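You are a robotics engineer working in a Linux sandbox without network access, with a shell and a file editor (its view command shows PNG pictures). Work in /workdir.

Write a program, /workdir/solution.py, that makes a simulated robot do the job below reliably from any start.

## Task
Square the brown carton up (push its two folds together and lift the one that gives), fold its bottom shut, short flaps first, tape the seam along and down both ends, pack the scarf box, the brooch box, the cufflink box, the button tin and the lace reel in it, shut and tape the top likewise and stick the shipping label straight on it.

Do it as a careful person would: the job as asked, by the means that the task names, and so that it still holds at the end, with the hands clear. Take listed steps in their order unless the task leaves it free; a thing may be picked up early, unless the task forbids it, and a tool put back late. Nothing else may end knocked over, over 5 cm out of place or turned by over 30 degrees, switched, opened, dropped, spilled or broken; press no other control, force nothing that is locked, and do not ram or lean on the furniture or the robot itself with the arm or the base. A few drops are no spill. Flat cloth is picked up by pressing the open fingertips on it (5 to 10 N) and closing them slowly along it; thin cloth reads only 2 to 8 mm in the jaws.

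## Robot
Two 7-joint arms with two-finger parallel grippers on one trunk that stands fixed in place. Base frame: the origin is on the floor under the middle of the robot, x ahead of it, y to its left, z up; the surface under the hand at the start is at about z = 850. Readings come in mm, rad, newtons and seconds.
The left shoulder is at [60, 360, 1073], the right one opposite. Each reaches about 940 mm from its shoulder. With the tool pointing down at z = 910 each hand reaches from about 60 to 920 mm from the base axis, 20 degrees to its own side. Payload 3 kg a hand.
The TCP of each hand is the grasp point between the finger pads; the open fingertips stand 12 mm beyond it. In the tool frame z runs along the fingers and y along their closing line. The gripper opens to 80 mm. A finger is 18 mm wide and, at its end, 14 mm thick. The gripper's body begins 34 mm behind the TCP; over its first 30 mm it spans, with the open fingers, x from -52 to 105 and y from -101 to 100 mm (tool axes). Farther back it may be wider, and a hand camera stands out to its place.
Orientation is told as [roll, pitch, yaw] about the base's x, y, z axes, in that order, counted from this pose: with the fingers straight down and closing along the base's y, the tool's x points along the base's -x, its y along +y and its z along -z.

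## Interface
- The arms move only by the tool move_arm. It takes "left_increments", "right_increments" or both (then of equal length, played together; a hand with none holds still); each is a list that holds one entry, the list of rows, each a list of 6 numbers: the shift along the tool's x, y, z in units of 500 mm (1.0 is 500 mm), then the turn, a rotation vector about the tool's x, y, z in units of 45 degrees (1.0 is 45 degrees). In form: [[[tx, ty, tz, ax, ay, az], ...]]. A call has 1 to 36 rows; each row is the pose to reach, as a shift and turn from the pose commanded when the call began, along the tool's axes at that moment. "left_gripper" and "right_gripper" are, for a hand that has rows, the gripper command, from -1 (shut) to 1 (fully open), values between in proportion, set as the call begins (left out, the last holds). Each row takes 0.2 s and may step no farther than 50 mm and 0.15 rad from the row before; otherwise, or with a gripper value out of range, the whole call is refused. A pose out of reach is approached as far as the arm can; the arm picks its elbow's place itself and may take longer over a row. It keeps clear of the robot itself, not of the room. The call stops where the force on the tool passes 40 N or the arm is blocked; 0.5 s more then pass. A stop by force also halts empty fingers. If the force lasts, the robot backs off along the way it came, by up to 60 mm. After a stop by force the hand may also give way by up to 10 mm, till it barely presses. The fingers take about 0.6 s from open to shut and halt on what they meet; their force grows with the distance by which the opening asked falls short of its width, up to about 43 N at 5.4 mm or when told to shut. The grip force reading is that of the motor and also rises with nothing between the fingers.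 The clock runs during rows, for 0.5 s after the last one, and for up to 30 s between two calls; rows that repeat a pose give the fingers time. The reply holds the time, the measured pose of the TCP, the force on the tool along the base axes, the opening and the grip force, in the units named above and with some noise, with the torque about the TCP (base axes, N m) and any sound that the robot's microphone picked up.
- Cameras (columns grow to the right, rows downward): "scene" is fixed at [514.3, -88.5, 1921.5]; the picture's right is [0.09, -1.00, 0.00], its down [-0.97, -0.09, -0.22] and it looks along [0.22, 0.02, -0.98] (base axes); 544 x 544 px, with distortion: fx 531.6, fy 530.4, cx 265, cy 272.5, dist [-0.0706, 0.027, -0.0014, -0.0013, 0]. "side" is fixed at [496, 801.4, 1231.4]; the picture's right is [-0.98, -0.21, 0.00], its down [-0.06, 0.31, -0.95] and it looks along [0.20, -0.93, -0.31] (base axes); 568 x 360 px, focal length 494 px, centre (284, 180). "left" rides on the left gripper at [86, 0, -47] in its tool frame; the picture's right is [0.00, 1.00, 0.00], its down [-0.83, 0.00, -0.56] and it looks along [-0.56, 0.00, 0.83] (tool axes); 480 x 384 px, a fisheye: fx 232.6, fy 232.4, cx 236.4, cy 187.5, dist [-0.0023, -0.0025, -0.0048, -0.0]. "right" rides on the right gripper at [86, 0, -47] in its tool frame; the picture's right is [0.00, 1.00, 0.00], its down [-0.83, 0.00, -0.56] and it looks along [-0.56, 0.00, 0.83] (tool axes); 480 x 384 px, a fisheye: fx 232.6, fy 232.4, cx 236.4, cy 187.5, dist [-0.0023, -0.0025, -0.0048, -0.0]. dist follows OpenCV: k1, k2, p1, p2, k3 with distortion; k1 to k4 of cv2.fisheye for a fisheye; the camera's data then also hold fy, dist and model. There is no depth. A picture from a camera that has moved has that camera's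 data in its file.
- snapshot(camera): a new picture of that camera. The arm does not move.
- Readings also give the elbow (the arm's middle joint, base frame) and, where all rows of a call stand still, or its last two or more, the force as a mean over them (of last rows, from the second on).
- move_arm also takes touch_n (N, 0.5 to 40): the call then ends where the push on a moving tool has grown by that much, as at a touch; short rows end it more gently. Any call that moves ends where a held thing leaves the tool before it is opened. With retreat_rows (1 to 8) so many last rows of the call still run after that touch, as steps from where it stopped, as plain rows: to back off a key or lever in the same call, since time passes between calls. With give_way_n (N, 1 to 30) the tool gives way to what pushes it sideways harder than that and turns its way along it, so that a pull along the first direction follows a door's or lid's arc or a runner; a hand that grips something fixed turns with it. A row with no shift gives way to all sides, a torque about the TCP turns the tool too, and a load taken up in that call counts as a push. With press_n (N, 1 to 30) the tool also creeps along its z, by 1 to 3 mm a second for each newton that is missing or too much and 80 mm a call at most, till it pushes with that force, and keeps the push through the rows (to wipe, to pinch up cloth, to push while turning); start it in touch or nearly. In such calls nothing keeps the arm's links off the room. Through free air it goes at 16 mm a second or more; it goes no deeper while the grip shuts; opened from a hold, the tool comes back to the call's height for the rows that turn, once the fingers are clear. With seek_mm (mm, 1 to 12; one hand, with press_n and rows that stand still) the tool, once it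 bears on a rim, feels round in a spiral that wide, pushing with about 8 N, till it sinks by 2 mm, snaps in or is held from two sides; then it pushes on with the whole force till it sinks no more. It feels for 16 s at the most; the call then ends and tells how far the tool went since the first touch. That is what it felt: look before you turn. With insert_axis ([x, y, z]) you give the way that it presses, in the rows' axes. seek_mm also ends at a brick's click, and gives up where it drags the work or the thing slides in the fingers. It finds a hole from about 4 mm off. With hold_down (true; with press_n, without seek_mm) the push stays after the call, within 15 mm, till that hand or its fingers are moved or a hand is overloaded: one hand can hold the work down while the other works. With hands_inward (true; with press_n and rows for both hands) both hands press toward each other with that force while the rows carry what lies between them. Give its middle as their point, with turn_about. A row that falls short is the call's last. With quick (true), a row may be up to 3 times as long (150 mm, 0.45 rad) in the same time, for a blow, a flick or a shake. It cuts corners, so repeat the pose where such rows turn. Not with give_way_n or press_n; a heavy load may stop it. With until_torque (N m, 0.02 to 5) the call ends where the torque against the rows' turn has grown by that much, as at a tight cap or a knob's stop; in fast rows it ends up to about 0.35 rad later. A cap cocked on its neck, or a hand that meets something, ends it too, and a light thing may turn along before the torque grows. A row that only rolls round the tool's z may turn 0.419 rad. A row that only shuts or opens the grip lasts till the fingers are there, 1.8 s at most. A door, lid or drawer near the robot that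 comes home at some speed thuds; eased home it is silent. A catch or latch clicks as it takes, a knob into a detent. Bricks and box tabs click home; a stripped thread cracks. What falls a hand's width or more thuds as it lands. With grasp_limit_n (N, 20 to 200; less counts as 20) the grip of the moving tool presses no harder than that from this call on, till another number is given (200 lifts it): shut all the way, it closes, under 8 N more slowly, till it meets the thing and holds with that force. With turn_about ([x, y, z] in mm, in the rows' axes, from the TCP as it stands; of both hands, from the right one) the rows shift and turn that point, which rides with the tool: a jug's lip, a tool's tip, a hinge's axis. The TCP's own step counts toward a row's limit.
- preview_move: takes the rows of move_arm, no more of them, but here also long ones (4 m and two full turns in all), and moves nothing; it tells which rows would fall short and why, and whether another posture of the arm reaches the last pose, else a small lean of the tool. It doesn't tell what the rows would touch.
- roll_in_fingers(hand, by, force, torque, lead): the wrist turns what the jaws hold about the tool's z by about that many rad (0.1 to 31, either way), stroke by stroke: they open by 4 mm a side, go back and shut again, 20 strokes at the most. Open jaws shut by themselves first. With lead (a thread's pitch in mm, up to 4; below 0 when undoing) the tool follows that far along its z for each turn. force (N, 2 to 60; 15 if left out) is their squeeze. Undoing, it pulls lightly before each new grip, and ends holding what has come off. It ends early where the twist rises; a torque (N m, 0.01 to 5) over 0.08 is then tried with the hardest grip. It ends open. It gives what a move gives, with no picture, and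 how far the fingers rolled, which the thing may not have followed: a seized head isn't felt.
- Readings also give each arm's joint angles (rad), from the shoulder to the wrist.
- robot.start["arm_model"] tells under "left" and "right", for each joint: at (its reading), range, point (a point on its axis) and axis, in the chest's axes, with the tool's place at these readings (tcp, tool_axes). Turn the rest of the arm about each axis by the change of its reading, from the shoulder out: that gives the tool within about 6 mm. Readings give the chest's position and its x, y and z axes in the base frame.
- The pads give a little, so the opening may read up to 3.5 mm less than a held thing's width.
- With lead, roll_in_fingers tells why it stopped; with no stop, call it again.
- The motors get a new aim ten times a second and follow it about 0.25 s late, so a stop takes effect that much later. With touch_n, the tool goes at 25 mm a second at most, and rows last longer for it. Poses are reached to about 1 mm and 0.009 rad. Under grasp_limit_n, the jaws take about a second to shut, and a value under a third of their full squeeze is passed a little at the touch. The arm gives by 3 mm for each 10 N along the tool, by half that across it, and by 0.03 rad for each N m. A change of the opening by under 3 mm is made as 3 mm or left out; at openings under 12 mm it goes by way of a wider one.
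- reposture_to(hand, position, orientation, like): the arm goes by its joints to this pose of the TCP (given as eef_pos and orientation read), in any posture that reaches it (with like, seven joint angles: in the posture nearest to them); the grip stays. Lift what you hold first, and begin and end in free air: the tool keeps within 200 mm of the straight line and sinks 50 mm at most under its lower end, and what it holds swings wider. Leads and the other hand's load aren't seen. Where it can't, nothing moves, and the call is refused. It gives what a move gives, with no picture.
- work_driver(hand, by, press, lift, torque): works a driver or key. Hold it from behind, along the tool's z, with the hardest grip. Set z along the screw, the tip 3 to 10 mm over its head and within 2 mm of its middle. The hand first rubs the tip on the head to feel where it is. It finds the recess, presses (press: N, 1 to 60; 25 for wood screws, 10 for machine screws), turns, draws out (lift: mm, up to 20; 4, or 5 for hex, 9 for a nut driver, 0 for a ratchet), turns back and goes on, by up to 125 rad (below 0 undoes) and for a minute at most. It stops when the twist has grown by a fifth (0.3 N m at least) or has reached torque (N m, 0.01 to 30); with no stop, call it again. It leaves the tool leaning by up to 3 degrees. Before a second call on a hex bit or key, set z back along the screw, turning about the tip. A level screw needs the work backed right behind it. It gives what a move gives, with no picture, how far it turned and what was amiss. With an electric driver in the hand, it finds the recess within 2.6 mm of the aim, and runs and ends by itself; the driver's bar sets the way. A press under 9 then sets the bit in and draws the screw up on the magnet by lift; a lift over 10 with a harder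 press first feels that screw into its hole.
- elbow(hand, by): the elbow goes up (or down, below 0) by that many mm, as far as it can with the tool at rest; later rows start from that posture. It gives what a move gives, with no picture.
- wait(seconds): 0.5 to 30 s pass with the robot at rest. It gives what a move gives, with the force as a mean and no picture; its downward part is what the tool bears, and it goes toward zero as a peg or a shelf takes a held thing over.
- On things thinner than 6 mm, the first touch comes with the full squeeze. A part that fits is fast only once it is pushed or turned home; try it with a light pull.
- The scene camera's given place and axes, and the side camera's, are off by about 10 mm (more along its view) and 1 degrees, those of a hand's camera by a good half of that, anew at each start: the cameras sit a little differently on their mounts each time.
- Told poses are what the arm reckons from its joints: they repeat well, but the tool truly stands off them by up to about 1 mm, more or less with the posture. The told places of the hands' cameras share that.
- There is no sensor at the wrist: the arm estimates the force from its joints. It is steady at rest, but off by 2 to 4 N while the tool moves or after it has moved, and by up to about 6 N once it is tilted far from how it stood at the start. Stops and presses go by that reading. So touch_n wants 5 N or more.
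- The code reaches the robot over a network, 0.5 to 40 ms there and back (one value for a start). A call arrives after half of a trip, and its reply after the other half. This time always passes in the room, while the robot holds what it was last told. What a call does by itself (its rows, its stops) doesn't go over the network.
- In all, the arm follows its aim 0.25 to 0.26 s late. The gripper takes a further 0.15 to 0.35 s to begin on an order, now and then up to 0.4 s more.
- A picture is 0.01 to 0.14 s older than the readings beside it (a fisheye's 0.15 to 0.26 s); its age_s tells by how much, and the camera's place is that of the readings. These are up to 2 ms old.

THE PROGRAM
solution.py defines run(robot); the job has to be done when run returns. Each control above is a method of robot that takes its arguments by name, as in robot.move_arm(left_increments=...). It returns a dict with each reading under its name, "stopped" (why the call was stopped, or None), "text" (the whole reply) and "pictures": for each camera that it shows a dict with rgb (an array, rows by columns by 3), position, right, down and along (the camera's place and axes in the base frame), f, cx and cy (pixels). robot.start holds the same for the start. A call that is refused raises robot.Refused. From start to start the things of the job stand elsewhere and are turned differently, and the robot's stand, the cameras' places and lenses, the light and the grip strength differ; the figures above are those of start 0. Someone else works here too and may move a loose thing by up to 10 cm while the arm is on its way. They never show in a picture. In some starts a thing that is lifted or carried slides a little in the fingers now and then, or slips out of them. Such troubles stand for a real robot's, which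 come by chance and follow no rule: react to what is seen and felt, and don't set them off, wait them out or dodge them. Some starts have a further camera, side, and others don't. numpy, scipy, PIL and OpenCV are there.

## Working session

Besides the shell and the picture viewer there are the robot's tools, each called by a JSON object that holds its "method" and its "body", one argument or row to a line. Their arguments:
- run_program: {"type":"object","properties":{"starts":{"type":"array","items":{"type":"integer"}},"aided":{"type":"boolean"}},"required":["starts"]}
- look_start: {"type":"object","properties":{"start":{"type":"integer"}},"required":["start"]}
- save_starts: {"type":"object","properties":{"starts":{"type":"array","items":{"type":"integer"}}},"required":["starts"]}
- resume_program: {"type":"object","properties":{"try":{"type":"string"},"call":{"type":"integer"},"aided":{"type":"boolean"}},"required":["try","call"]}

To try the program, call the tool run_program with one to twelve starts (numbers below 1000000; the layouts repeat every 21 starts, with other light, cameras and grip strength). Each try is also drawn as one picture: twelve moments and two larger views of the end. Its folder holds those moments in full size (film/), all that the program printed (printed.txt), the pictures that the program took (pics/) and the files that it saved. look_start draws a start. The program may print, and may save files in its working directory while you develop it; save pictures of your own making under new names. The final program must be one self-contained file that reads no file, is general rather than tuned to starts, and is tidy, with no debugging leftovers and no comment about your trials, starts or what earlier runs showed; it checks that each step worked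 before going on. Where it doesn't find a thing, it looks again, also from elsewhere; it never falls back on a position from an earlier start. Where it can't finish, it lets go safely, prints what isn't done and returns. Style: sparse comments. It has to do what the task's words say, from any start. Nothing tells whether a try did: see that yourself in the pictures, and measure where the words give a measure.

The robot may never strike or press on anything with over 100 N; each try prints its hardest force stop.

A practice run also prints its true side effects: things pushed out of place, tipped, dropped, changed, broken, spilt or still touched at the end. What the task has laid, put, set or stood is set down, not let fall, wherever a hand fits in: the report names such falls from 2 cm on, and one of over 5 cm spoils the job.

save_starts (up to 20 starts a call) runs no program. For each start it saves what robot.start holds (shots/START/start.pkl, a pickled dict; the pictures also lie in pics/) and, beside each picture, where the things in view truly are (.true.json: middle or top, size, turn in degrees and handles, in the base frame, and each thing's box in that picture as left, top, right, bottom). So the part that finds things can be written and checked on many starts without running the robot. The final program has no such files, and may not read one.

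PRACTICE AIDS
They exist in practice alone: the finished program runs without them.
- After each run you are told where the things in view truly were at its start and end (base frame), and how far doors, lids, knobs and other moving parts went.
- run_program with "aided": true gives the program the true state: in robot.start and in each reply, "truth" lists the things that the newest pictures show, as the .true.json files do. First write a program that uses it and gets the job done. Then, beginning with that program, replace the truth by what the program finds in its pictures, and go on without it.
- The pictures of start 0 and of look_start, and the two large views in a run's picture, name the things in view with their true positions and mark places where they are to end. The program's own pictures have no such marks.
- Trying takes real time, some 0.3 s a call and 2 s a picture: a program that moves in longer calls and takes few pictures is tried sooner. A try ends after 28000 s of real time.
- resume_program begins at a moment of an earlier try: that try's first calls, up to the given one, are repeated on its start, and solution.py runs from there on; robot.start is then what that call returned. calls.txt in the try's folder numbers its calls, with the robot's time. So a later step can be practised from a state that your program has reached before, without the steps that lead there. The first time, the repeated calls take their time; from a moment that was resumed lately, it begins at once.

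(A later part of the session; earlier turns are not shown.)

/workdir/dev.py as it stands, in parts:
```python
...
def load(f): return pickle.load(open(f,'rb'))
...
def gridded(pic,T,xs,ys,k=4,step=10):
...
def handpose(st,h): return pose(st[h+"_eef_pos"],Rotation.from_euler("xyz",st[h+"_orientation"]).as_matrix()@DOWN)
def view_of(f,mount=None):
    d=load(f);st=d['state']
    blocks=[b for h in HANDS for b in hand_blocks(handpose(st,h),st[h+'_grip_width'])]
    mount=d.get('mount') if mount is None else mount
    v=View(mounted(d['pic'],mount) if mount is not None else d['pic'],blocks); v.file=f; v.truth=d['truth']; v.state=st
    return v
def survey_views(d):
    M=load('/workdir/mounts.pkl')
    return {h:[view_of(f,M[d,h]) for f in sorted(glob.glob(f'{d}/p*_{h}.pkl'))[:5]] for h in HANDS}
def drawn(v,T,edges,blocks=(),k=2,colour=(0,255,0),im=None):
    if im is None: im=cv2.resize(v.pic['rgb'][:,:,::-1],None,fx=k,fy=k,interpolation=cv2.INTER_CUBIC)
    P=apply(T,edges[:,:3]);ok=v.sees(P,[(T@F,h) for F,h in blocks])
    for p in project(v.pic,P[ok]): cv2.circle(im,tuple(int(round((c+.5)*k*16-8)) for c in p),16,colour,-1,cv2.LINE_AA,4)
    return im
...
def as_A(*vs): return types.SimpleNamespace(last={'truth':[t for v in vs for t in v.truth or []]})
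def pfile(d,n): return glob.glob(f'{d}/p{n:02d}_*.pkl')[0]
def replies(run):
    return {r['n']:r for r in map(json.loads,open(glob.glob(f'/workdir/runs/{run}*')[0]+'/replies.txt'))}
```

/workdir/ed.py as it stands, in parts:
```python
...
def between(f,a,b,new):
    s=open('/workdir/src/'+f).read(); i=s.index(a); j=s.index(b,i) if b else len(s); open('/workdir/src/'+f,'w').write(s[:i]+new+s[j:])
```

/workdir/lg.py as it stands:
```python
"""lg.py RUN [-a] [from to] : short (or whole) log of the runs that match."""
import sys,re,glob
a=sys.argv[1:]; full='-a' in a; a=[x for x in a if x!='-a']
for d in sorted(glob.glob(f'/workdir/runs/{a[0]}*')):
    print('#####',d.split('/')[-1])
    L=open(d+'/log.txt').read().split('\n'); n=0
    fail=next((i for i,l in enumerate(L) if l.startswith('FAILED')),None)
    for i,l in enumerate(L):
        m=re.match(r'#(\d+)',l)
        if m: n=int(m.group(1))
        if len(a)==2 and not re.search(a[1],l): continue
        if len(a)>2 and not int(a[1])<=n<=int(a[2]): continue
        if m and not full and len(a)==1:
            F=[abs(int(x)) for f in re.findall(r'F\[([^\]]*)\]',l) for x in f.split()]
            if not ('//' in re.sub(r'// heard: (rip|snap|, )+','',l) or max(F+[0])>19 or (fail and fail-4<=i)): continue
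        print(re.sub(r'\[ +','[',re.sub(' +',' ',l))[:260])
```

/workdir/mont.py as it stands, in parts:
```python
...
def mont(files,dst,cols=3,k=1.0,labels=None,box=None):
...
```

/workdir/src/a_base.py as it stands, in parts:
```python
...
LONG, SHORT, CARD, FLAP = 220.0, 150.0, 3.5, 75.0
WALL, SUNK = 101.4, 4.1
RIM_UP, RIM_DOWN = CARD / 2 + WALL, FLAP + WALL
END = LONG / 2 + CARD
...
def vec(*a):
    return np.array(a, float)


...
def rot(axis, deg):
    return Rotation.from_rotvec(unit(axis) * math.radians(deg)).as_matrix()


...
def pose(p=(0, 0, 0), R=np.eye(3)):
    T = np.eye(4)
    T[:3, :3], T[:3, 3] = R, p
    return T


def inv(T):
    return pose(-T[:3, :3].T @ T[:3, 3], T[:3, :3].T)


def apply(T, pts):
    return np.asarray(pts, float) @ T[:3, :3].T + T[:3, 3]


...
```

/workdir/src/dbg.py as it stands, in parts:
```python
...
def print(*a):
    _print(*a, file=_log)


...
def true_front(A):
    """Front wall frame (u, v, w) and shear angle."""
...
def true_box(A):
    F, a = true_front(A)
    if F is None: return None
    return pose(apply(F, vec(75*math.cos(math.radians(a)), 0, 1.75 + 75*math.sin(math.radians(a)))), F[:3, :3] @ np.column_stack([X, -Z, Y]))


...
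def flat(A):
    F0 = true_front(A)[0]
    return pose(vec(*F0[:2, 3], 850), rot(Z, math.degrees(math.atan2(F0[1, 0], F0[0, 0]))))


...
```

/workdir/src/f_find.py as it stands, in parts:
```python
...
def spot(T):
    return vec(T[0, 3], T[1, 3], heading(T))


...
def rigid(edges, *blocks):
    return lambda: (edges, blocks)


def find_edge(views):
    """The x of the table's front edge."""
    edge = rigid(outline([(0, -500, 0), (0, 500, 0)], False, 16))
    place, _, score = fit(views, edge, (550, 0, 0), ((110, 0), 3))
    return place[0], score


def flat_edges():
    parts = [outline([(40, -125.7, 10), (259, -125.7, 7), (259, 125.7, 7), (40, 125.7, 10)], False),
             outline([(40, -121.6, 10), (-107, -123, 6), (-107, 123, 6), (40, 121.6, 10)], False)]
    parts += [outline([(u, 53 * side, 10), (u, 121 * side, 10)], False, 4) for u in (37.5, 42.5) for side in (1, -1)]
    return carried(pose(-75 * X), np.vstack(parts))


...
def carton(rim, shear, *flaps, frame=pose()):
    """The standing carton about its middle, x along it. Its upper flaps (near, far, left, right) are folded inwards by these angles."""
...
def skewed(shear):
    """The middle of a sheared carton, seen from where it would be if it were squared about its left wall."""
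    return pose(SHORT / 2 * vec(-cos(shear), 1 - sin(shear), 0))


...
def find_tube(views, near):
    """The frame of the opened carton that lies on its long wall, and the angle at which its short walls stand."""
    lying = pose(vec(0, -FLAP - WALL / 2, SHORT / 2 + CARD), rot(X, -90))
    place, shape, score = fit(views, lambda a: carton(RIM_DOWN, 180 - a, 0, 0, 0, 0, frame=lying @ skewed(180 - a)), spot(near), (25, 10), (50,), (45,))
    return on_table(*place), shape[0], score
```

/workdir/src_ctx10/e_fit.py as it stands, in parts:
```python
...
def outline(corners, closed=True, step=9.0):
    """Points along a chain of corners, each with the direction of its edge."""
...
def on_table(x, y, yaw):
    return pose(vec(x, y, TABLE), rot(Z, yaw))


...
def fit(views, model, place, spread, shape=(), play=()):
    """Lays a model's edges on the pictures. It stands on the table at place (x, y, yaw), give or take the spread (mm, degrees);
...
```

```bash
cd /workdir && grep -h "SEEN.*tube" runs/07[0-9]*/log.txt runs/06*/log.txt | cut -c1-120 | tail -40; cat mont.py; sed -n 80,200p dev.py; cat src/c_cam.py
```

```text
SEEN p13 tube [701.2 -82.8 -90.4] 41 score 0.38 err [ 1.9 -2.1  0.7] 0 cpu 0.7
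SEEN p12 tube [724.4 -17.6 -89.6] 42 score 0.32 err [ 2.8 -0.2  1.1] -2 cpu 0.9
SEEN p13 tube [ 702.5 -103.2  -89. ] 41 score 0.36 err [ 2.1 -1.2  0.9] 0 cpu 0.7
SEEN p12 tube [696.3  13.6 -88.8] 41 score 0.37 err [ 1.6 -2.4  0.4] -2 cpu 0.7
SEEN p13 tube [703.7 -86.8 -91.2] 5 score 0.33 err [-1.3  1.5  0. ] 3 cpu 1.1
SEEN p12 tube [719.5 -16.  -90.3] 43 score 0.32 err [ 1.4 -1.1  0.8] -1 cpu 1.2
SEEN p12 tube [ 693.6 -111.7  -89.7] 42 score 0.32 err [ 3.2 -3.4  0.8] -1 cpu 1.0
SEEN p13 tube [704.7 -27.3 -86.6] 38 score 0.32 err [2.4 6.1 1. ] -6 cpu 1.0
SEEN p12 tube [ 703.  -104.7  -87.5] 41 score 0.36 err [ 0.6 -1.3  1.2] -1 cpu 1.1
SEEN p12 tube [695.6  16.9 -90.1] 42 score 0.38 err [ 0.3 -2.3 -0.7] -2 cpu 1.0
SEEN p13 tube [698.3 -88.6 -90.2] 43 score 0.36 err [ 3.  -2.2  0.9] 0 cpu 1.0
SEEN p32 tube [720.8 -12.  -92.3] 42 score 0.31 err [-2.9  0.6 -1.4] 0 cpu 1.0
SEEN p12 tube [709.4 -49.4 -89.6] 38 score 0.22 err [2.4 5.4 1. ] -5 cpu 1.0
SEEN p13 tube [699.7 -18.7 -89.8] 43 score 0.26 err [ 3.  -2.7  0.5] 0 cpu 0.9
SEEN p12 tube [699.  -15.6 -91.4] 43 score 0.28 err [-2.1  0.6 -1.4] 0 cpu 1.0
SEEN p13 tube [705.  -82.4 -93.2] 42 score 0.33 err [-1.9  0.6 -1.4] -1
import cv2,numpy as np,sys
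def mont(files,dst,cols=3,k=1.0,labels=None,box=None):
    ims=[]
    for i,f in enumerate(files):
        im=cv2.imread(f) if isinstance(f,str) else f.copy()
        if box: im=im[box[1]:box[3],box[0]:box[2]]
        im=cv2.resize(im,None,fx=k,fy=k,interpolation=cv2.INTER_CUBIC if k>1 else cv2.INTER_AREA)
        cv2.putText(im,str(labels[i]) if labels else (f.split('/')[-1] if isinstance(f,str) else str(i)),(4,16),0,0.55,(0,255,255),2)
        ims.append(im)
    H=max(i.shape[0] for i in ims);W=max(i.shape[1] for i in ims)
    rows=(len(ims)+cols-1)//cols
    out=np.zeros((rows*H,cols*W,3),np.uint8)
    for n,i in enumerate(ims): out[n//cols*H:n//cols*H+i.shape[0],n%cols*W:n%cols*W+i.shape[1]]=i
    cv2.imwrite(dst,out)
if __name__=='__main__':
    mont(sys.argv[4:],sys.argv[1],int(sys.argv[2]),float(sys.argv[3]))
def survey_views(d):
    M=load('/workdir/mounts.pkl')
    return {h:[view_of(f,M[d,h]) for f in sorted(glob.glob(f'{d}/p*_{h}.pkl'))[:5]] for h in HANDS}
def drawn(v,T,edges,blocks=(),k=2,colour=(0,255,0),im=None):
    if im is None: im=cv2.resize(v.pic['rgb'][:,:,::-1],None,fx=k,fy=k,interpolation=cv2.INTER_CUBIC)
    P=apply(T,edges[:,:3]);ok=v.sees(P,[(T@F,h) for F,h in blocks])
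    for p in project(v.pic,P[ok]): cv2.circle(im,tuple(int(round((c+.5)*k*16-8)) for c in p),16,colour,-1,cv2.LINE_AA,4)
    return im
def tframe(t,dyaw=0): return on_table(*t['centre'][:2],t['yaw']+dyaw)
def truths(vs,n=None):
    T={} if n is None else true(n)
    for v in vs:
        for t in v.truth or []: T[t['name']]=t
    return T

_dbg=open('/workdir/src/dbg.py').read()
for _name in ('truth','true_front','true_box','true_carton','flat'):
    _a=_dbg.index('def %s('%_name); exec(_dbg[_a:_dbg.index('\n\n\n',_a)])
def as_A(*vs): return types.SimpleNamespace(last={'truth':[t for v in vs for t in v.truth or []]})
def pfile(d,n): return glob.glob(f'{d}/p{n:02d}_*.pkl')[0]
def replies(run):
    return {r['n']:r for r in map(json.loads,open(glob.glob(f'/workdir/runs/{run}*')[0]+'/replies.txt'))}


def camera_axes(pic):
    return Rotation.from_matrix(np.column_stack([pic["right"], pic["down"], pic["along"]])).as_matrix()


def project(pic, pts):
    """Pixels of base-frame points."""
    c = (np.asarray(pts, float) - pic["position"]) @ camera_axes(pic)
    x, y, z = c[..., 0], c[..., 1], c[..., 2]
    k = pic.get("dist", np.zeros(5))
    if pic.get("model") == "fisheye":
        r = np.hypot(x, y) + 1e-9
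        t = np.minimum(np.arctan2(r, z), 1.45)
        s = t * (1 + k[0] * t**2 + k[1] * t**4 + k[2] * t**6 + k[3] * t**8) / r
        u, v = x * s, y * s
    else:
        z = np.maximum(z, 1)
        x, y = np.clip(x / z, -1.2, 1.2), np.clip(y / z, -1.2, 1.2)
        r = x * x + y * y
        s = 1 + k[0] * r + k[1] * r**2 + k[4] * r**3
        u = x * s + 2 * k[2] * x * y + k[3] * (r + 2 * x * x)
        v = y * s + k[2] * (r + 2 * y * y) + 2 * k[3] * x * y
    return np.stack([pic["cx"] + pic["f"] * u, pic["cy"] + pic.get("fy", pic["f"]) * v], -1)


def rays(pic, px):
    """Unit base-frame directions through pixels."""
    px = np.asarray(px, float)
    K = np.array([[pic["f"], 0, pic["cx"]], [0, pic.get("fy", pic["f"]), pic["cy"]], [0, 0, 1]])
    k = np.asarray(pic.get("dist", np.zeros(5)), float)
    undo = cv2.fisheye.undistortPoints if pic.get("model") == "fisheye" else cv2.undistortPoints
    n = undo(px.reshape(-1, 1, 2), K, k).reshape(-1, 2)
    d = np.column_stack([n, np.ones(len(n))]) @ camera_axes(pic).T
    return (d / np.linalg.norm(d, axis=1, keepdims=True)).reshape(*px.shape[:-1], 3)


def on_level(pic, px, z):
    d = rays(pic, px)
    return pic["position"] + d * ((z - pic["position"][2]) / d[..., 2:])


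def sample(pic, pts, image=None):
    px = project(pic, pts).astype(np.float32)
    return cv2.remap(pic["rgb"] if image is None else image, px[..., 0], px[..., 1], cv2.INTER_LINEAR)


def plan_view(pic, T, xs, ys, image=None):
    """The picture laid onto the plane z = 0 of the frame T; rows follow ys, columns xs."""
    gx, gy = np.meshgrid(xs, ys)
    return sample(pic, apply(T, np.stack([gx, gy, 0 * gx], -1)), image)


def viewing(target, distance, heading, dip):
    """The hand whose camera looks at the target from that distance."""
    level = vec(cos(heading), sin(heading), 0)
    z = level * cos(dip + 34) - Z * sin(dip + 34)
    R = aim(z, -level * sin(dip + 34) - Z * cos(dip + 34))
    return pose(target - distance * (level * cos(dip) - Z * sin(dip)) - R @ CAMERA, R)
```

```bash
cd /workdir && python3 mont.py v/a.png 3 1 runs/074_start26/p12_left.png runs/074_start26/p13_right.png runs/074_start28/p12_left.png
```

```text
[ WARN:0@0.012] global loadsave.cpp:275 findDecoder imread_('runs/074_start28/p12_left.png'): can't open/read file: check file path/integrity
Traceback (most recent call last):
  File "/workdir/mont.py", line 16, in <module>
    mont(sys.argv[4:],sys.argv[1],int(sys.argv[2]),float(sys.argv[3]))
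    ~~~~^^^^^^^^^^^^^^^^^^^^^^^^^^^^^^^^^^^^^^^^^^^^^^^^^^^^^^^^^^^^^^
  File "/workdir/mont.py", line 7, in mont
    im=cv2.resize(im,None,fx=k,fy=k,interpolation=cv2.INTER_CUBIC if k>1 else cv2.INTER_AREA)
cv2.error: OpenCV(4.12.0) /io/opencv/modules/imgproc/src/resize.cpp:4208: error: (-215:Assertion failed) !ssize.empty() in function 'resize'
```

View /workdir/v/a.png

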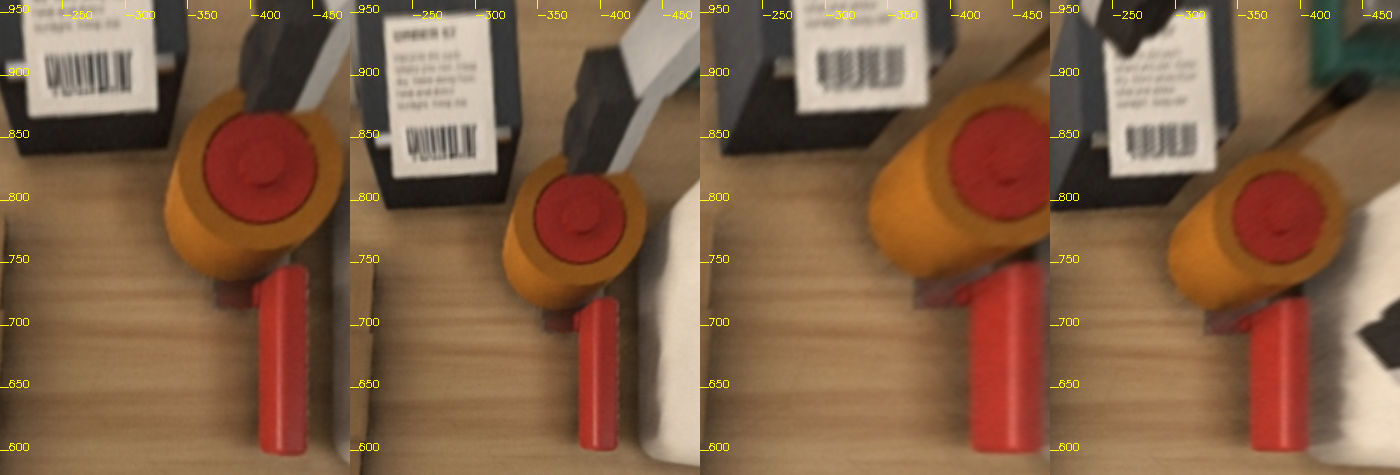

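```bash
cd /workdir && cat > t31.py <<'E'
exec(open('dev.py').read())
ims=[]
for f in ('runs/074_start26/p12_left.pkl','runs/074_start26/p13_right.pkl','runs/074_start28/p13_left.pkl'):
    v=view_of(f); A=as_A(v); F=flat(A); s=true_front(A)[1]
    lying = pose(vec(0, -FLAP - WALL / 2, SHORT / 2 + CARD), rot(X, -90))
    e,b=carton(RIM_DOWN, 180 - s, 0, 0, 0, 0, frame=lying @ skewed(180 - s))
    ims.append(drawn(v,F,e,b,k=1.0*2)[100:668,120:840])
    r=find_tube([v],F); print(spot(inv(F)@r[0]),r[1]-s,r[2])
mont(ims,'v/a.png',3,0.7)
E
python3 t31.py
```

```text
[-2.64  3.1   0.12] -2.25 0.23271793601787197
[ 1.05 -1.03 -0.  ] 0.5625 0.37094707878268496
[-3.11 -2.62  1.25] -0.9249999999999972 0.26726769411712265
```

View /workdir/v/a.png

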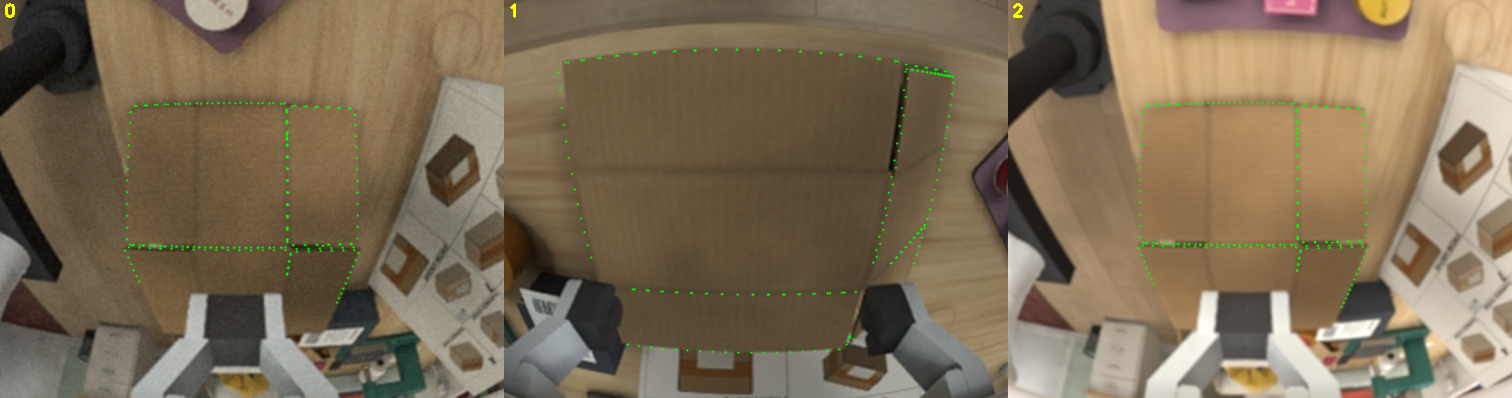

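```bash
cd /workdir && python3 lg.py 074_start25 'square_up|FAILED|flat' | cut -c1-330; cat t26.py
```

```text
##### 074_start25
SEEN p10 flat [691.3 -40.3 -62.8] err [-0.9 -0.3 0.2] score 0.46 cpu 1.3
ROOM flat [700. -24. -90.] work [672.2 -40. -11. ]
#20 27s slide_flat:705 |r [738 -131 884] F[0 0 0] w79.9 :: W2 b[- -0 0 0] t[0 - 0 0] at [726 -108 856] -63 v[89 45 0]
#21 28s slide_flat:706 |r [738 -131 875] F[0 -1 0] w79.9 // stopped in row 5 (right hand): the force on the tool changed by as much as was asked; the commanded pose now lies on the row's lin :: W2 b[- -0 0 0] t[0 - 0 0] at [726 -108 856] -63 v[89 45 0]
#22 35s slide_flat:708 |r [701 -124 875] F[-2 1 5] w79.9 :: W2 b[0 -0 0 0] t[- - 0 0] at [711 -105 856] -78 v[98 20 1]
#23 36s slide_flat:709 |r [700 -124 931] F[0 0 0] w79.9 :: W2 b[0 -0 0 0] t[- - 0 0] at [711 -105 856] -78 v[98 20 1]
#24 38s see_flat:1352 |r [642 -118 1090] F[0 1 1] w79.9 :: W2 b[0 -0 0 0] t[0 - - -] at [711 -104 856] -78 v[98 20 1]
SEEN p11 flat [695.9 -30.7 -78.2] err [-0.3 -0.1 0.8] score 0.43 cpu 0.5
#26 40s slide_flat:705 |r [717 -128 883] F[1 1 0] w79.9 :: W2 b[- -0 0 0] t[0 - 0 0] at [711 -105 856] -79 v[98 20 1]
#27 42s slide_flat:706 |r [716 -129 875] F[0 1 1] w79.9 // stopped in row 4 (right hand): the force on the tool changed by as much as was asked; the commanded pose now lies on the row's lin :: W2 b[- -0 0 0] t[0 - 0 0] at [711 -105 856] -79 v[98 20 1]
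#28 46s slide_flat:708 |r [699 -123 875] F[-3 1 6] w79.9 :: W2 b[- -0 0 0] t[0 - 0 0] at [698 -99 856] -87 v[100 4 0]
#29 47s slide_flat:709 |r [699 -124 932] F[0 0 0] w79.9 :: W2 b[- -0 0 0] t[0 - 0 0] at [698 -99 856] -87 v[100 4 0]
#30 49s see_flat:1352 |r [642 -120 1090] F[0 0 1] w79.9 :: W2 b[0 -0 0 0] t[0 - - -] at [698 -99 856] -87 v[100 4 0]
SEEN p12 flat [694.1 -23.6 -87.2] err [-0.4 0.1 -0.2] score 0.49 cpu 0.5
#32 53s square_up:722 |l [686 109 931] F[0 -1 1] w0.0 g24 |r [708 -308 928] F[-1 0 0] w0.0 g24 :: W2 b[0 -0 0 0] t[0 - - 0] at [698 -99 856] -87 v[100 4 0]
#33 56s square_up:723 |l [686 104 864] F[2 0 1] w0.0 |r [708 -304 865] F[0 -1 1] w0.1 // stopped in row 8 (right hand): the force on the tool passed its limit at 40 N (the readings are from after the stop); the commande :: W2 b[0 -0 0 -] t[0 - 0 0] at [698 -99
FAILED ['main:1628', 'open_carton:1362', 'square_up:723', 'move:172'] stopped in row 8 (right hand): the force on the tool passed its limit at 40 N (the readings are from after the stop); the commanded pose is now the measured one
exec(open('dev.py').read())
import os
import glob,json
for d in sorted(glob.glob('runs/07*')):
    if not os.path.exists(d+'/replies.txt'): continue
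    R=[json.loads(l) for l in open(d+'/replies.txt')]
    S=[r for r in R if r['where'].startswith('square_up')]
    if len(S)<4: continue
    out=[]
    for r in S[1:4]:
        for h,c in (('left',(-9,0,12)),('right',(9,0,12))):
            T=pose(r[h+'_eef_pos'],Rotation.from_euler('xyz',r[h+'_orientation']).as_matrix()@DOWN)
            out.append(f"{h[0]}{apply(T,c)[2]-850:5.1f} F{r[h+'_force'][1]:3.0f}")
    print(d[5:],' '.join(out))
--
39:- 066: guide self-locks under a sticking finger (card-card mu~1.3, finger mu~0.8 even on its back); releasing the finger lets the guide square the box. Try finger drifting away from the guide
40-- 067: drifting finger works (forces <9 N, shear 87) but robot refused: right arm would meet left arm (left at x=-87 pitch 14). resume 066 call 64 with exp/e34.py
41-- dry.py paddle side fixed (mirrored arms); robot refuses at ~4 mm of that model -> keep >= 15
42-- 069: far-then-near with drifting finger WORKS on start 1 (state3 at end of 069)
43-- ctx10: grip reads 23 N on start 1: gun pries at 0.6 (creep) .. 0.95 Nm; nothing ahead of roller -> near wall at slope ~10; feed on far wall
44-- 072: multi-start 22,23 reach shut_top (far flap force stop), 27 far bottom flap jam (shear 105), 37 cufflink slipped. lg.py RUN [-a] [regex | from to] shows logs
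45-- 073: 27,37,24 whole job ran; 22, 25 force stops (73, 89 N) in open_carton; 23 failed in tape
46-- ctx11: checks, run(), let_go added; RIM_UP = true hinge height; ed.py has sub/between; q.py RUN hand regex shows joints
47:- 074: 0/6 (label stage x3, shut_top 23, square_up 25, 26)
```

```bash
cd /workdir && python3 t26.py; python3 - <<'E'
exec(open('/workdir/dev.py').read())
R=replies('074_start25'); r=R[33]
T=handpose(r,'right'); print([apply(T,c)[2]-850 for c in ((9,0,12),(-9,0,12))], r['text'][:900])
for d in sorted(glob.glob('runs/07[34]*')):
    R=[json.loads(l) for l in open(d+'/replies.txt')]
    S=[r for r in R if r['where'].startswith('slide_flat') and r['stopped']]
    print(d,[round(r['right_eef_pos'][2]-862,1) for r in S],[round(r['right_force'][2]) for r in S])
E
grep -h "hardest" runs/074*/printed.txt | head
```

```text
072_start22 l  4.0 F  1 r  8.6 F -1 l  3.7 F  9 r  8.7 F-12 l  3.6 F  8 r 54.7 F-10
072_start23 l  3.4 F  1 r  7.7 F  0 l  3.8 F 15 r  8.6 F-14 l  3.6 F 13 r 55.2 F-11
072_start27 l  3.8 F -0 r  8.6 F  1 l  4.0 F 11 r  8.6 F-12 l  3.9 F 10 r 55.4 F -9
072_start37 l  3.6 F  0 r  8.3 F  1 l  3.3 F 13 r  9.1 F-14 l  3.4 F 10 r 55.7 F -9
073_start22 l  3.7 F  0 r  9.4 F -0 l  3.1 F 15 r  9.5 F-15 l  3.6 F  0 r 54.1 F  2
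073_start23 l  3.9 F  1 r  8.5 F  0 l  3.9 F 13 r  9.2 F-15 l  3.7 F 11 r 56.1 F-10
073_start24 l  4.1 F  1 r  8.4 F -1 l  2.8 F 14 r  9.5 F-15 l  2.6 F 11 r 55.6 F-12
073_start25 l  3.3 F -2 r  7.6 F -1 l  2.7 F 15 r  9.0 F-15 l  2.9 F 12 r 56.1 F-10
073_start27 l  4.0 F -0 r  7.9 F  0 l  4.1 F 12 r  8.7 F-13 l  4.0 F  9 r 55.2 F -8
073_start37 l  3.6 F -0 r  7.9 F  0 l  3.4 F 13 r  8.9 F-12 l  3.5 F 11 r 55.7 F -9
074_start22 l  3.6 F  0 r  7.5 F -0 l  3.2 F 13 r  8.0 F-14 l  3.4 F 11 r 54.9 F-10
074_start23 l  3.5 F -0 r  6.6 F  0 l  3.2 F 13 r  6.7 F-14 l  2.6 F 10 r 53.3 F-11
074_start26 l  3.1 F -1 r  8.0 F -0 l  2.4 F 14 r  8.4 F-15 l  2.6 F 12 r 54.3 F-11
074_start28 l  4.0 F -0 r  7.1 F -3 l  3.5 F 14 r  7.7 F-16 l  3.5 F 13 r 54.6 F-11
074_start29 l  3.8 F  1 r  7.8 F -1 l  3.9 F 14 r  8.2 F-16 l  4.0 F 12 r 54.9 F-12
[np.float64(6.563949582331361), np.float64(0.32420377038602055)] clock: 55.5
left_eef_pos: [686.0, 104.3, 864.5]
left_orientation: [-0.004, -0.12, -1.519]
left_force: [1.7, 0.5, 1.2]
left_torque: [-0.01, 0.19, -0.07]
left_grip_width: 0.0
left_grasp_force: 24.1
left_joint angles: [-0.058, 0.686, 0.48, 1.738, -0.269, 0.752, -1.004]
left_elbow: [318.1, 337.0, 1270.9]
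right_eef_pos: [707.8, -303.7, 864.7]
right_orientation: [0.0, 0.354, -1.52]
right_force: [-0.5, -0.7, 0.6]
right_torque: [0.1, 0.12, -0.03]
right_grip_width: 0.1
right_grasp_force: 0.5
right_joint angles: [0.079, 0.588, -0.066, 1.789, 0.531, 0.852, 1.171]
right_elbow: [302.9, -346.9, 1290.1]
left joints allow a turn about the tool's z of: [2.967, -3.665]
right joints allow a turn about the tool's z of: [1.047, -5.585]
chest position: [-0.1, 0.1, 1072.9]
chest axes: [[1.0, 0.0, 0.0], [0.0, 1.0, 0.0], [0.0, 0.0, 1.0]]
stops so far: 1, the hardest at 40 N
stopped in row 8 (right hand): the for
runs/073_start22 [12.6, 12.5] [0, 2]
runs/073_start23 [13.1] [2]
runs/073_start24 [13.0] [2]
runs/073_start25 [13.0, 13.2] [0, 1]
runs/073_start27 [12.5] [2]
runs/073_start37 [12.9] [2]
runs/074_start22 [12.6, 12.6] [1, 2]
runs/074_start23 [13.1] [1]
runs/074_start25 [13.1, 13.3] [0, 1]
runs/074_start26 [12.8] [2]
runs/074_start28 [12.8, 12.9] [1, 0]
runs/074_start29 [13.8] [2]
```

```bash
cd /workdir && for d in runs/07[34]*; do echo $d; grep -h "SEEN.*carton" $d/log.txt | sed 's/ cpu.*//; s/SEEN //; s/carton //' | cut -c1-150 | grep -E "\[(8|9)[0-9] [0-9]+ [0-9]+ -?[0-9] -[0-9]+\]"; done
```

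```text
runs/073_start22
runs/073_start23
runs/073_start24
runs/073_start25
runs/073_start27
runs/073_start37
runs/074_start22
runs/074_start23
runs/074_start25
runs/074_start26
runs/074_start28
runs/074_start29
```

```bash
cd /workdir && for d in runs/07[34]*; do grep -h "SEEN.*carton" $d/log.txt | sed 's/ cpu.*//; s/SEEN //; s/carton //; s/  */ /g; s/\[ /[/g' | grep -E "[0-9] -[23][0-9]\] score" | sed "s/^/${d:5} /"; done
```

```text
073_start23 p15 [701.3 -40.5 -10.8] [85 57 61 -8 -35] score 0.41 err [1.6 -1. 0.3] [-0. -1. 0. -5. -2.]
073_start24 p15 [676.1 -78. -11. ] [85 61 62 -7 -35] score 0.41 err [0.5 -0.1 -0.2] [-0. 1. 0. -4. -2.]
073_start24 p27 [674. -78.5 -11.2] [90 62 61 -5 -33] score 0.43 err [0.4 -0.5 -0.1] [-0. 2. 1. -2. -1.]
073_start27 p15 [674.2 -74.5 -10.8] [86 58 63 -8 -34] score 0.42 err [-0.3 -0.4 0.2] [0. -1. 1. -4. -1.]
073_start27 p30 [675.5 -74.6 -10.6] [90 60 61 -2 -34] score 0.42 err [-1.3 -0.4 0.5] [-0. 0. 2. 0. -1.]
073_start37 p15 [675.1 -39.4 -11.2] [85 59 64 -8 -35] score 0.43 err [1.1 0.2 0.2] [-1. -1. -0. -4. -2.]
073_start37 p30 [669.1 -39.9 -11. ] [90 60 62 -2 -33] score 0.43 err [0.2 0. 0.4] [-1. 2. 2. 1. -1.]
074_start22 p16 [673.1 -51.5 -10.5] [86 58 61 -8 -35] score 0.43 err [0.1 0.3 0. ] [0. -0. 0. -4. -2.]
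074_start22 p40 [666.5 -50.6 -10.1] [91 61 63 -4 -33] score 0.48 err [-0.2 1.9 0.3] [-0. 2. 1. -1. -1.]
074_start23 p35 [691.3 -39.5 -11.5] [85 58 62 -8 -35] score 0.39 err [1.9 0.4 0. ] [-0. -0. 0. -4. -2.]
074_start23 p59 [684.9 -39.1 -11. ] [92 59 42 -5 -33] score 0.41 err [0.5 -0.8 -0.1] [0. 0. -23. -2. -0.]
074_start28 p16 [670.9 -38.9 -11. ] [85 59 62 -6 -35] score 0.42 err [0.2 0.1 0.2] [-0. -0. 0. -3. -2.]
074_start28 p46 [668.5 -39.3 -10.8] [91 60 61 -4 -34] score 0.44 err [0.7 -0.3 0.3] [-0. 0. 1. -2. -1.]
074_start29 p15 [669.2 -41. -11.9] [85 60 61 -7 -25] score 0.40 err [1. -1.4 -0.5] [-0. 1. 0. -4. 8.]
074_start29 p39 [670.6 -39.4 -10.8] [90 93 63 -4 -33] score 0.43 err [-0.4 -0.8 -0.1] [-0. 32. 0. -1. -1.]
```

```bash
cd /workdir && python3 lg.py 074_start23 'SEEN p(10|20|30) ' | cut -c1-130; python3 lg.py 074_start28 | grep -v "SEEN p10\|take_label\|label \[" | cut -c1-210 | head -120
```

```text
##### 074_start23
SEEN p10 flat [715.1 -13.1 -94.4] err [-0.9 -0. 0.6] score 0.45 cpu 1.1
SEEN p10 thing brooch box [764.5 221. 83.5] err [1.1 -0.4 0.5] score 0.38 cpu 0.7
SEEN p10 thing cufflink box [776.5 315.5 84.2] err [0.6 -0.4 1.2] score 0.31 cpu 0.6
SEEN p10 label [984.7 -317.5 1.4] err [0.7 0.5 0.4] score 0.69 cpu 0.4
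SEEN p10 thing scarf box [686.9 278.1 83. ] err [0.2 -0.9 -0. ] score 0.31 cpu 1.0
SEEN p10 thing lace reel [857. 305.5 0. ] err [0.4 1.1 -83. ] score 0.37 cpu 0.3
SEEN p10 mat [884. 158. 906. 347. 656. 376. 634. 187.] score 0.39 cpu 0.8
SEEN p10 gun [789.5 -425.3 -3.5] err None score 0.53 cpu 1.0
SEEN p10 edge 590 score 0.20 cpu 0.1
SEEN p10 thing button tin [846. 211.5 0. ] err [1.4 1.2 -83. ] score 0.33 cpu 0.2
SEEN p20 edge 588 score 0.22 cpu 0.2
SEEN p30 edge 587 score 0.29 cpu 0.2
##### 074_start28
=== 0 survey t=0.0
ROOM flat [700. -15. -90.] work [672. -40. -11.]
=== 1 open_carton t=16.1
#20 28s slide_flat:706 |r [730 -73 875] F[1 0 1] w79.9 // stopped in row 4 (right hand): the force on the tool changed by as much as was asked; the commanded pose now lies on the row's lin :: W2 b[- -0 0 0] t[-
SEEN p11 flat [695.2 -14. -86.3] err [0. 0.2 0.7] score 0.51 cpu 0.5
#26 40s slide_flat:706 |r [702 -113 875] F[0 -1 0] w79.9 // stopped in row 4 (right hand): the force on the tool changed by as much as was asked; the commanded pose now lies on the row's lin :: W2 b[- -0 0 0] t
SEEN p12 flat [700.8 -15.6 -90.1] err [-0.4 -0.2 -0.1] score 0.50 cpu 0.5
SEEN p13 tube [699.7 -18.7 -89.8] 43 score 0.26 err [3. -2.7 0.5] 0 cpu 0.9
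SEEN p15 carton [673.9 -41. 14.6] [55 1 0 0 0] score 0.30 err [-0.6 -0.8 -0.7] [1. 1. -0. 1. 0.] cpu 1.2
=== 2 shut_bottom t=138.9
SEEN p16 carton [670.9 -38.9 -11. ] [85 59 62 -6 -35] score 0.42 err [0.2 0.1 0.2] [-0. -0. 0. -3. -2.] cpu 0.6
SEEN p17 carton [673.6 -36.5 -7.8] [89 90 90 90 86] score 0.43 err [-1.6 1.6 -0.1] [0. 0. 0. 1. -3.] cpu 0.2
=== 3 tape_bottom t=245.6
SEEN p18 gun [751.5 -445. 0. ] err [0.5 -1. 0. ] score 0.55 cpu 0.3
#137 281s tape_seam:1045 elbow |l [588 -25 1043] F[2 0 12] w46.6 q[-0.6 0.9 1.6 2.1 -1.7 1.1 1.4] |r [826 -56 1164] F[-1 -1 -5] w22.0 q[0.1 0.7 0.2 1.1 1.1 1.1 1.4] // right hand out of reach, approached as far
SEEN p19 carton [674.8 -35.2 -7.6] [89 90 90 90 90] score 0.35 err [-0.4 1.2 -0.2] [0. 0. 0. -0. -0.] cpu 0.2
SEEN p20 share 1.00 cpu 0.0
#170 358s tape:1564 |r [755 -54 1101] F[0 -1 0] w79.7 // right hand out of reach, approached as far as the arm can: row 6 (row 6: the arm is stretched; short by 8.0 mm and 0.017 rad) :: W89 t[- -0 - -] at [674 
ENDS right hand out of reach, approached as far as the arm can: row 6 (row 6: the arm is stretched; short by 8.0 mm and 0.017 rad)
=== 4 turn_up t=359.9
SEEN p24 carton [671.4 -41.1 0. ] [91 0 0 0 3] score 0.30 err [0.9 -1. 0.1] [0. -0. 0. -1. 1.] cpu 1.3
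=== 5 fill t=423.2
SEEN p25 thing scarf box [652.8 273.7 -91.3] err [-0.3 0.2 -0.3] score 0.37 cpu 0.2
SEEN p26 thing scarf box [646.6 244.1 -91.3] err [-30. 5.9 -0.3] score 0.25 cpu 0.2
SEEN p27 thing scarf box [652.9 273.9 -90.9] err [-0.1 0.1 0.1] score 0.34 cpu 0.2
SEEN p28 thing scarf box [652.9 273.6 -90.9] err [-0.4 0.1 0.1] score 0.37 cpu 0.2
SEEN p29 thing scarf box [652.8 274.2 -91.3] err [0.2 0.3 -0.3] score 0.28 cpu 0.2
SEEN p30 thing scarf box [665. -55.4 67.2] err [-2.7 -0. 0.2] score 0.43 cpu 0.1
SEEN p31 thing brooch box [736.5 224. -91.1] err [-1. 0.5 -0.1] score 0.49 cpu 0.1
SEEN p32 thing brooch box [737. 224. -91.1] err [-1. -0. -0.1] score 0.31 cpu 0.1
SEEN p33 thing brooch box [653.7 -82.1 66.4] err [-2. -0.5 -0.6] score 0.36 cpu 0.1
SEEN p34 thing cufflink box [739.5 320. -91. ] err [-1. -0.5 0. ] score 0.31 cpu 0.1
SEEN p35 thing cufflink box [739. 320.5 -91. ] err [-0.5 -0. 0. ] score 0.24 cpu 0.1
SEEN p36 thing cufflink box [677.5 -27.6 -23.6] err [-0.7 0.4 -0.6] score 0.35 cpu 0.1
SEEN p37 thing button tin [819.5 221.5 0. ] err [-1.5 0.5 -89. ] score 0.44 cpu 0.0
SEEN p38 thing button tin [819.5 221.5 0. ] err [-1.5 0.5 -89. ] score 0.18 cpu 0.1
#254 526s put_in:1223 |l [800 257 990] F[0 0 0] w32.6 // heard: thud // stopped in row 4 (left hand): the held thing left the tool; the commanded pose is now the measured one :: W89 t[-0 0 -51 -41] at [670 -37 
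SEEN p39 thing button tin [760. 170.5 0. ] err [-0.3 -0.4 -41. ] score 0.24 cpu 0.1
SEEN p39 thing button tin [746. 172. 0.] err [9.3 -10.7 -41. ] score 0.22 cpu 0.1
SEEN p40 thing button tin [760.5 168.5 0. ] err [0.6 1.5 -41. ] score 0.30 cpu 0.1
SEEN p41 thing button tin [758.5 167. 0. ] err [3.1 1.3 -41. ] score 0.14 cpu 0.1
SEEN p42 thing button tin [655.2 -79.1 0. ] err [1.3 -0.4 -69. ] score 0.45 cpu 0.0
SEEN p43 thing lace reel [821. 318.5 0. ] err [-0.5 1. -89. ] score 0.41 cpu 0.1
SEEN p44 thing lace reel [819.5 316.5 0. ] err [-2.5 2.5 -89. ] score 0.29 cpu 0.1
SEEN p45 thing lace reel [677. -27.1 0. ] err [-0.1 0.1 74. ] score 0.49 cpu 0.1
=== 6 shut_top t=582.7
SEEN p46 carton [668.5 -39.3 -10.8] [91 60 61 -4 -34] score 0.44 err [0.7 -0.3 0.3] [-0. 0. 1. -2. -1.] cpu 0.3
SEEN p47 carton [669.9 -38.9 -10.4] [90 90 90 91 87] score 0.55 err [1.1 1. -0.1] [-1. 0. nan 1. -3.] cpu 0.1
=== 7 tape_top t=704.4
SEEN p48 gun [752.5 -444.2 0.3] err None score 0.52 cpu 0.2
#365 738s tape_seam:1045 elbow |l [589 -23 969] F[0 4 16] w46.5 q[-0.5 0.8 1.3 2.1 -1.7 0.9 1.6] |r [822 -66 1091] F[0 -2 -3] w22.0 q[0.1 0.7 0.1 1.3 1.3 1. 1.2] // right hand out of reach, approached as far as
SEEN p49 carton [671.1 -38.2 -9.1] [91 90 90 90 90] score 0.36 err [-0.2 0.6 0.1] [-0. 0. 0. -0. -0.] cpu 0.1
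SEEN p50 share 1.00 cpu 0.0
#398 813s tape:1564 |r [777 -48 1010] F[0 0 -3] w79.7 // right hand out of reach, approached as far as the arm can: row 7 (row 7: the arm is stretched; short by 6.0 mm and 0.017 rad) :: W89 at [672 -39 902] 171
ENDS right hand out of reach, approached as far as the arm can: row 7 (row 7: the arm is stretched; short by 6.0 mm and 0.017 rad)
=== 8 label t=815.7
#424 857s stick_label:1281 |r [620 -320 1160] F[0 -2 -1] w0.4 :: W89 at [672 -39 902] 171
FAILED ['main:1628', 'label:1418', 'stick_label:1281', 'ready:195', 'reposture:186', 'g:1584', 'call:68'] it found no way there; nothing moved
[-0. -0.3 0.2 2.1 0.1 1.3 0.2] [-0.3 -0.2 0.3 2.1 -2.5 -0.2 1. ]
#429 864s let_go:1449 |r [619 -320 982] F[1 -1 -1] w0.4 :: W89 at [672 -39 902] 171
#430 869s let_go:1449 |r [619 -321 900] F[1 -2 0] w0.4 // stopped in row 19 (right hand): the force on the tool passed its limit at 43 N (the readings are from after the stop); the command :: W90 at [673 -39 90
#431 870s let_go:1452 |l [520 250 1170] F[1 0 -1] w79.9 :: W90 at [673 -39 902] 171
#432 871s let_go:1454 |l [520 250 1210] F[-1 0 -1] w79.9 :: W90 at [673 -39 902] 171
#433 873s let_go:1452 |r [618 -321 900] F[1 -1 1] w25.3 :: W90 at [673 -39 902] 171
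#434 878s let_go:1454 |r [584 -321 1170] F[1 -1 -2] w25.3 :: W89 at [672 -39 902] 171
```

```bash
cd /workdir && cat > t32.py <<'E'
exec(open('dev.py').read())
ims=[];lab=[]
for d in sys.argv[1:]:
  for e in sorted(glob.glob(f'runs/{d}/p*.ends')):
    n=int(e.split('/p')[-1].split('.')[0]); B,rim=load(e)
    for k,out in ((n-1,-1),(n,1)):
        v=view_of(pfile('runs/'+d,k))
        Tb=true_box(as_A(v))
        T=B@pose(vec(out*END,0,rim+CARD),np.column_stack([out*Y,Z,out*X]))
        ims.append(gridded(v.pic,T,(-60,60),(-100,20),k=2.4,step=10)); lab.append(f'{d[-2:]} p{k} {"near" if out<0 else "far"}')
mont(ims,'v/a.png',4,1,lab)
E
python3 t32.py 074_start28 074_start29 074_start22
```

```text
(no output)
```

View /workdir/v/a.png

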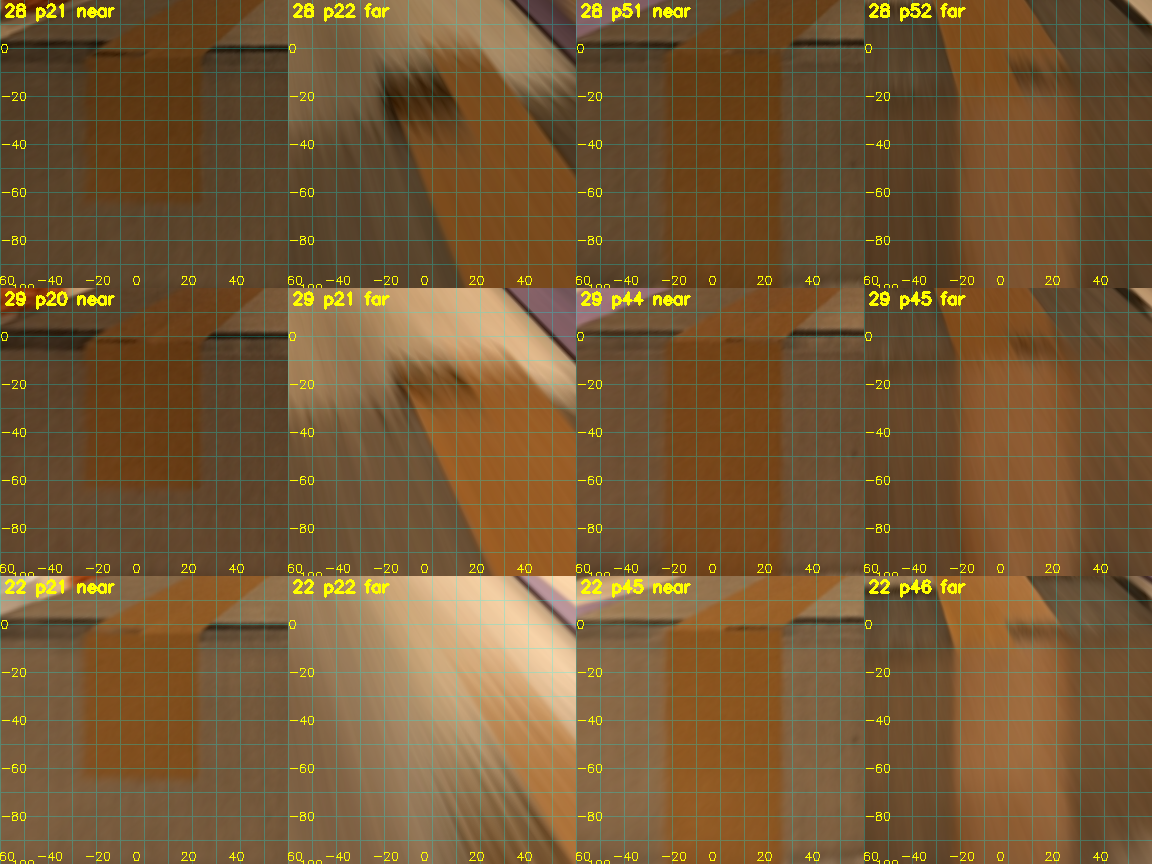

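```bash
cd /workdir && grep -h "SEEN p[123]0 edge" runs/0*/log.txt | awk '{print $4,$6}' | sort | uniq -c | tr '\n' ';'; cat > t33.py <<'E'
exec(open('dev.py').read())
d='runs/074_start23'
M=pickle.loads(open(d+'/state1.bin','rb').read())[0]
vs=[view_of(pfile(d,n),M['left' if n%2 else 'right']) for n in range(1,11)]
e=outline([(0, -500, 0), (0, 500, 0)], False, 16)
print([(x,round(float(fit(vs,rigid(e),(x,0,0),((6,0),2))[2]),2)) for x in range(450,680,12)])
ims=[drawn(v,on_table(588,0,0),e,k=1) for v in vs[:4]]
mont(ims,'v/a.png',4,0.75)
E
python3 t33.py
```

```text
      1 551 0.45;      1 551 0.48;      2 551 0.50;      1 552 0.38;      1 552 0.39;      1 552 0.44;      2 552 0.49;      2 552 0.51;      1 552 0.55;      1 552 0.56;      1 585 0.20;      1 587 0.29;      1 588 0.22;      1 590 0.20;      1 592 0.20;[(450, 0.14), (462, 0.11), (474, 0.16), (486, 0.16), (498, 0.16), (510, 0.11), (522, 0.12), (534, 0.12), (546, 0.11), (558, 0.14), (570, 0.14), (582, 0.22), (594, 0.35), (606, 0.35), (618, 0.24), (630, 0.08), (642, 0.1), (654, 0.13), (666, 0.13), (678, 0.13)]
```

View /workdir/v/a.png

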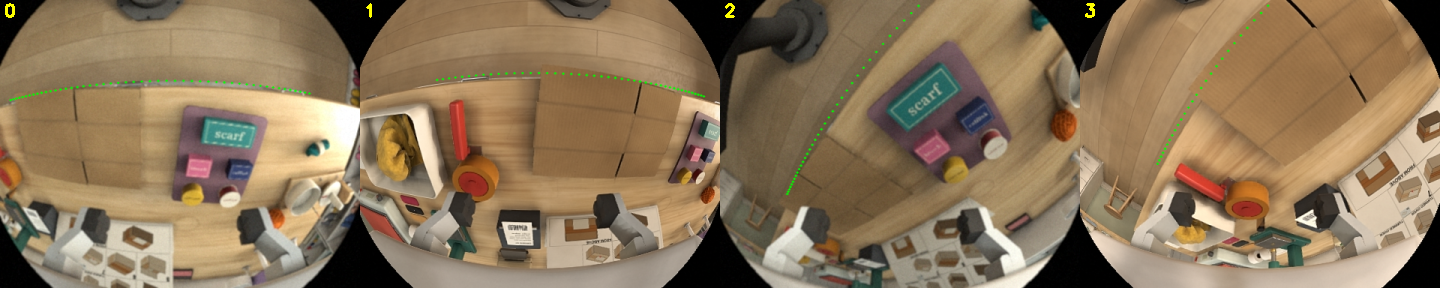

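```bash
cd /workdir && cp -r src src_ctx11 && cat ed.py && cat > fix1.py <<'E'
exec(open('ed.py').read())
between('f_find.py','def find_edge(views):','def flat_edges():','''def find_edge(views):
    """The x of the table's front edge."""
    edge = rigid(outline([(0, -500, 0), (0, 500, 0)], False, 16))
    place, _, score = max((fit(views, edge, (x, 0, 0), ((12, 0), 2)) for x in range(450, 660, 20)), key=lambda f: f[2])
    return place[0], score


''')
E
python3 fix1.py; sed -n 1,14p src/f_find.py; cat > t34.py <<'E'
exec(open('dev.py').read())
import os
for d in sorted({k[0] for k in load('mounts.pkl')}):
    V=survey_views(d); print(d[5:],np.round(find_edge(V['left']+V['right']),2),end='; ')
E
python3 t34.py
```

```text
def sub(f,a,b,n=1):
    s=open('/workdir/src/'+f).read(); assert s.count(a)>=1,(f,a); open('/workdir/src/'+f,'w').write(s.replace(a,b) if n==0 else s.replace(a,b,n))
def between(f,a,b,new):
    s=open('/workdir/src/'+f).read(); i=s.index(a); j=s.index(b,i) if b else len(s); open('/workdir/src/'+f,'w').write(s[:i]+new+s[j:])


def heading(T):
    return math.degrees(math.atan2(T[1, 0], T[0, 0]))


def spot(T):
    return vec(T[0, 3], T[1, 3], heading(T))


def likeness(view, colour):
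    """How much each pixel has that colour, whatever the light."""
    image = np.log(cv2.GaussianBlur(view.pic["rgb"].astype(np.float32), (0, 0), 1) + 12)
    off = image - np.log(vec(*colour) + 12).astype(np.float32)
063_start1 [551.5    0.52]; 063_start10 [552.     0.46]; 063_start15 [551.5    0.55]; 063_start19 [550.5    0.56]; 063_start3 [552.     0.43]; 063_start4 [551.     0.53]; 
```

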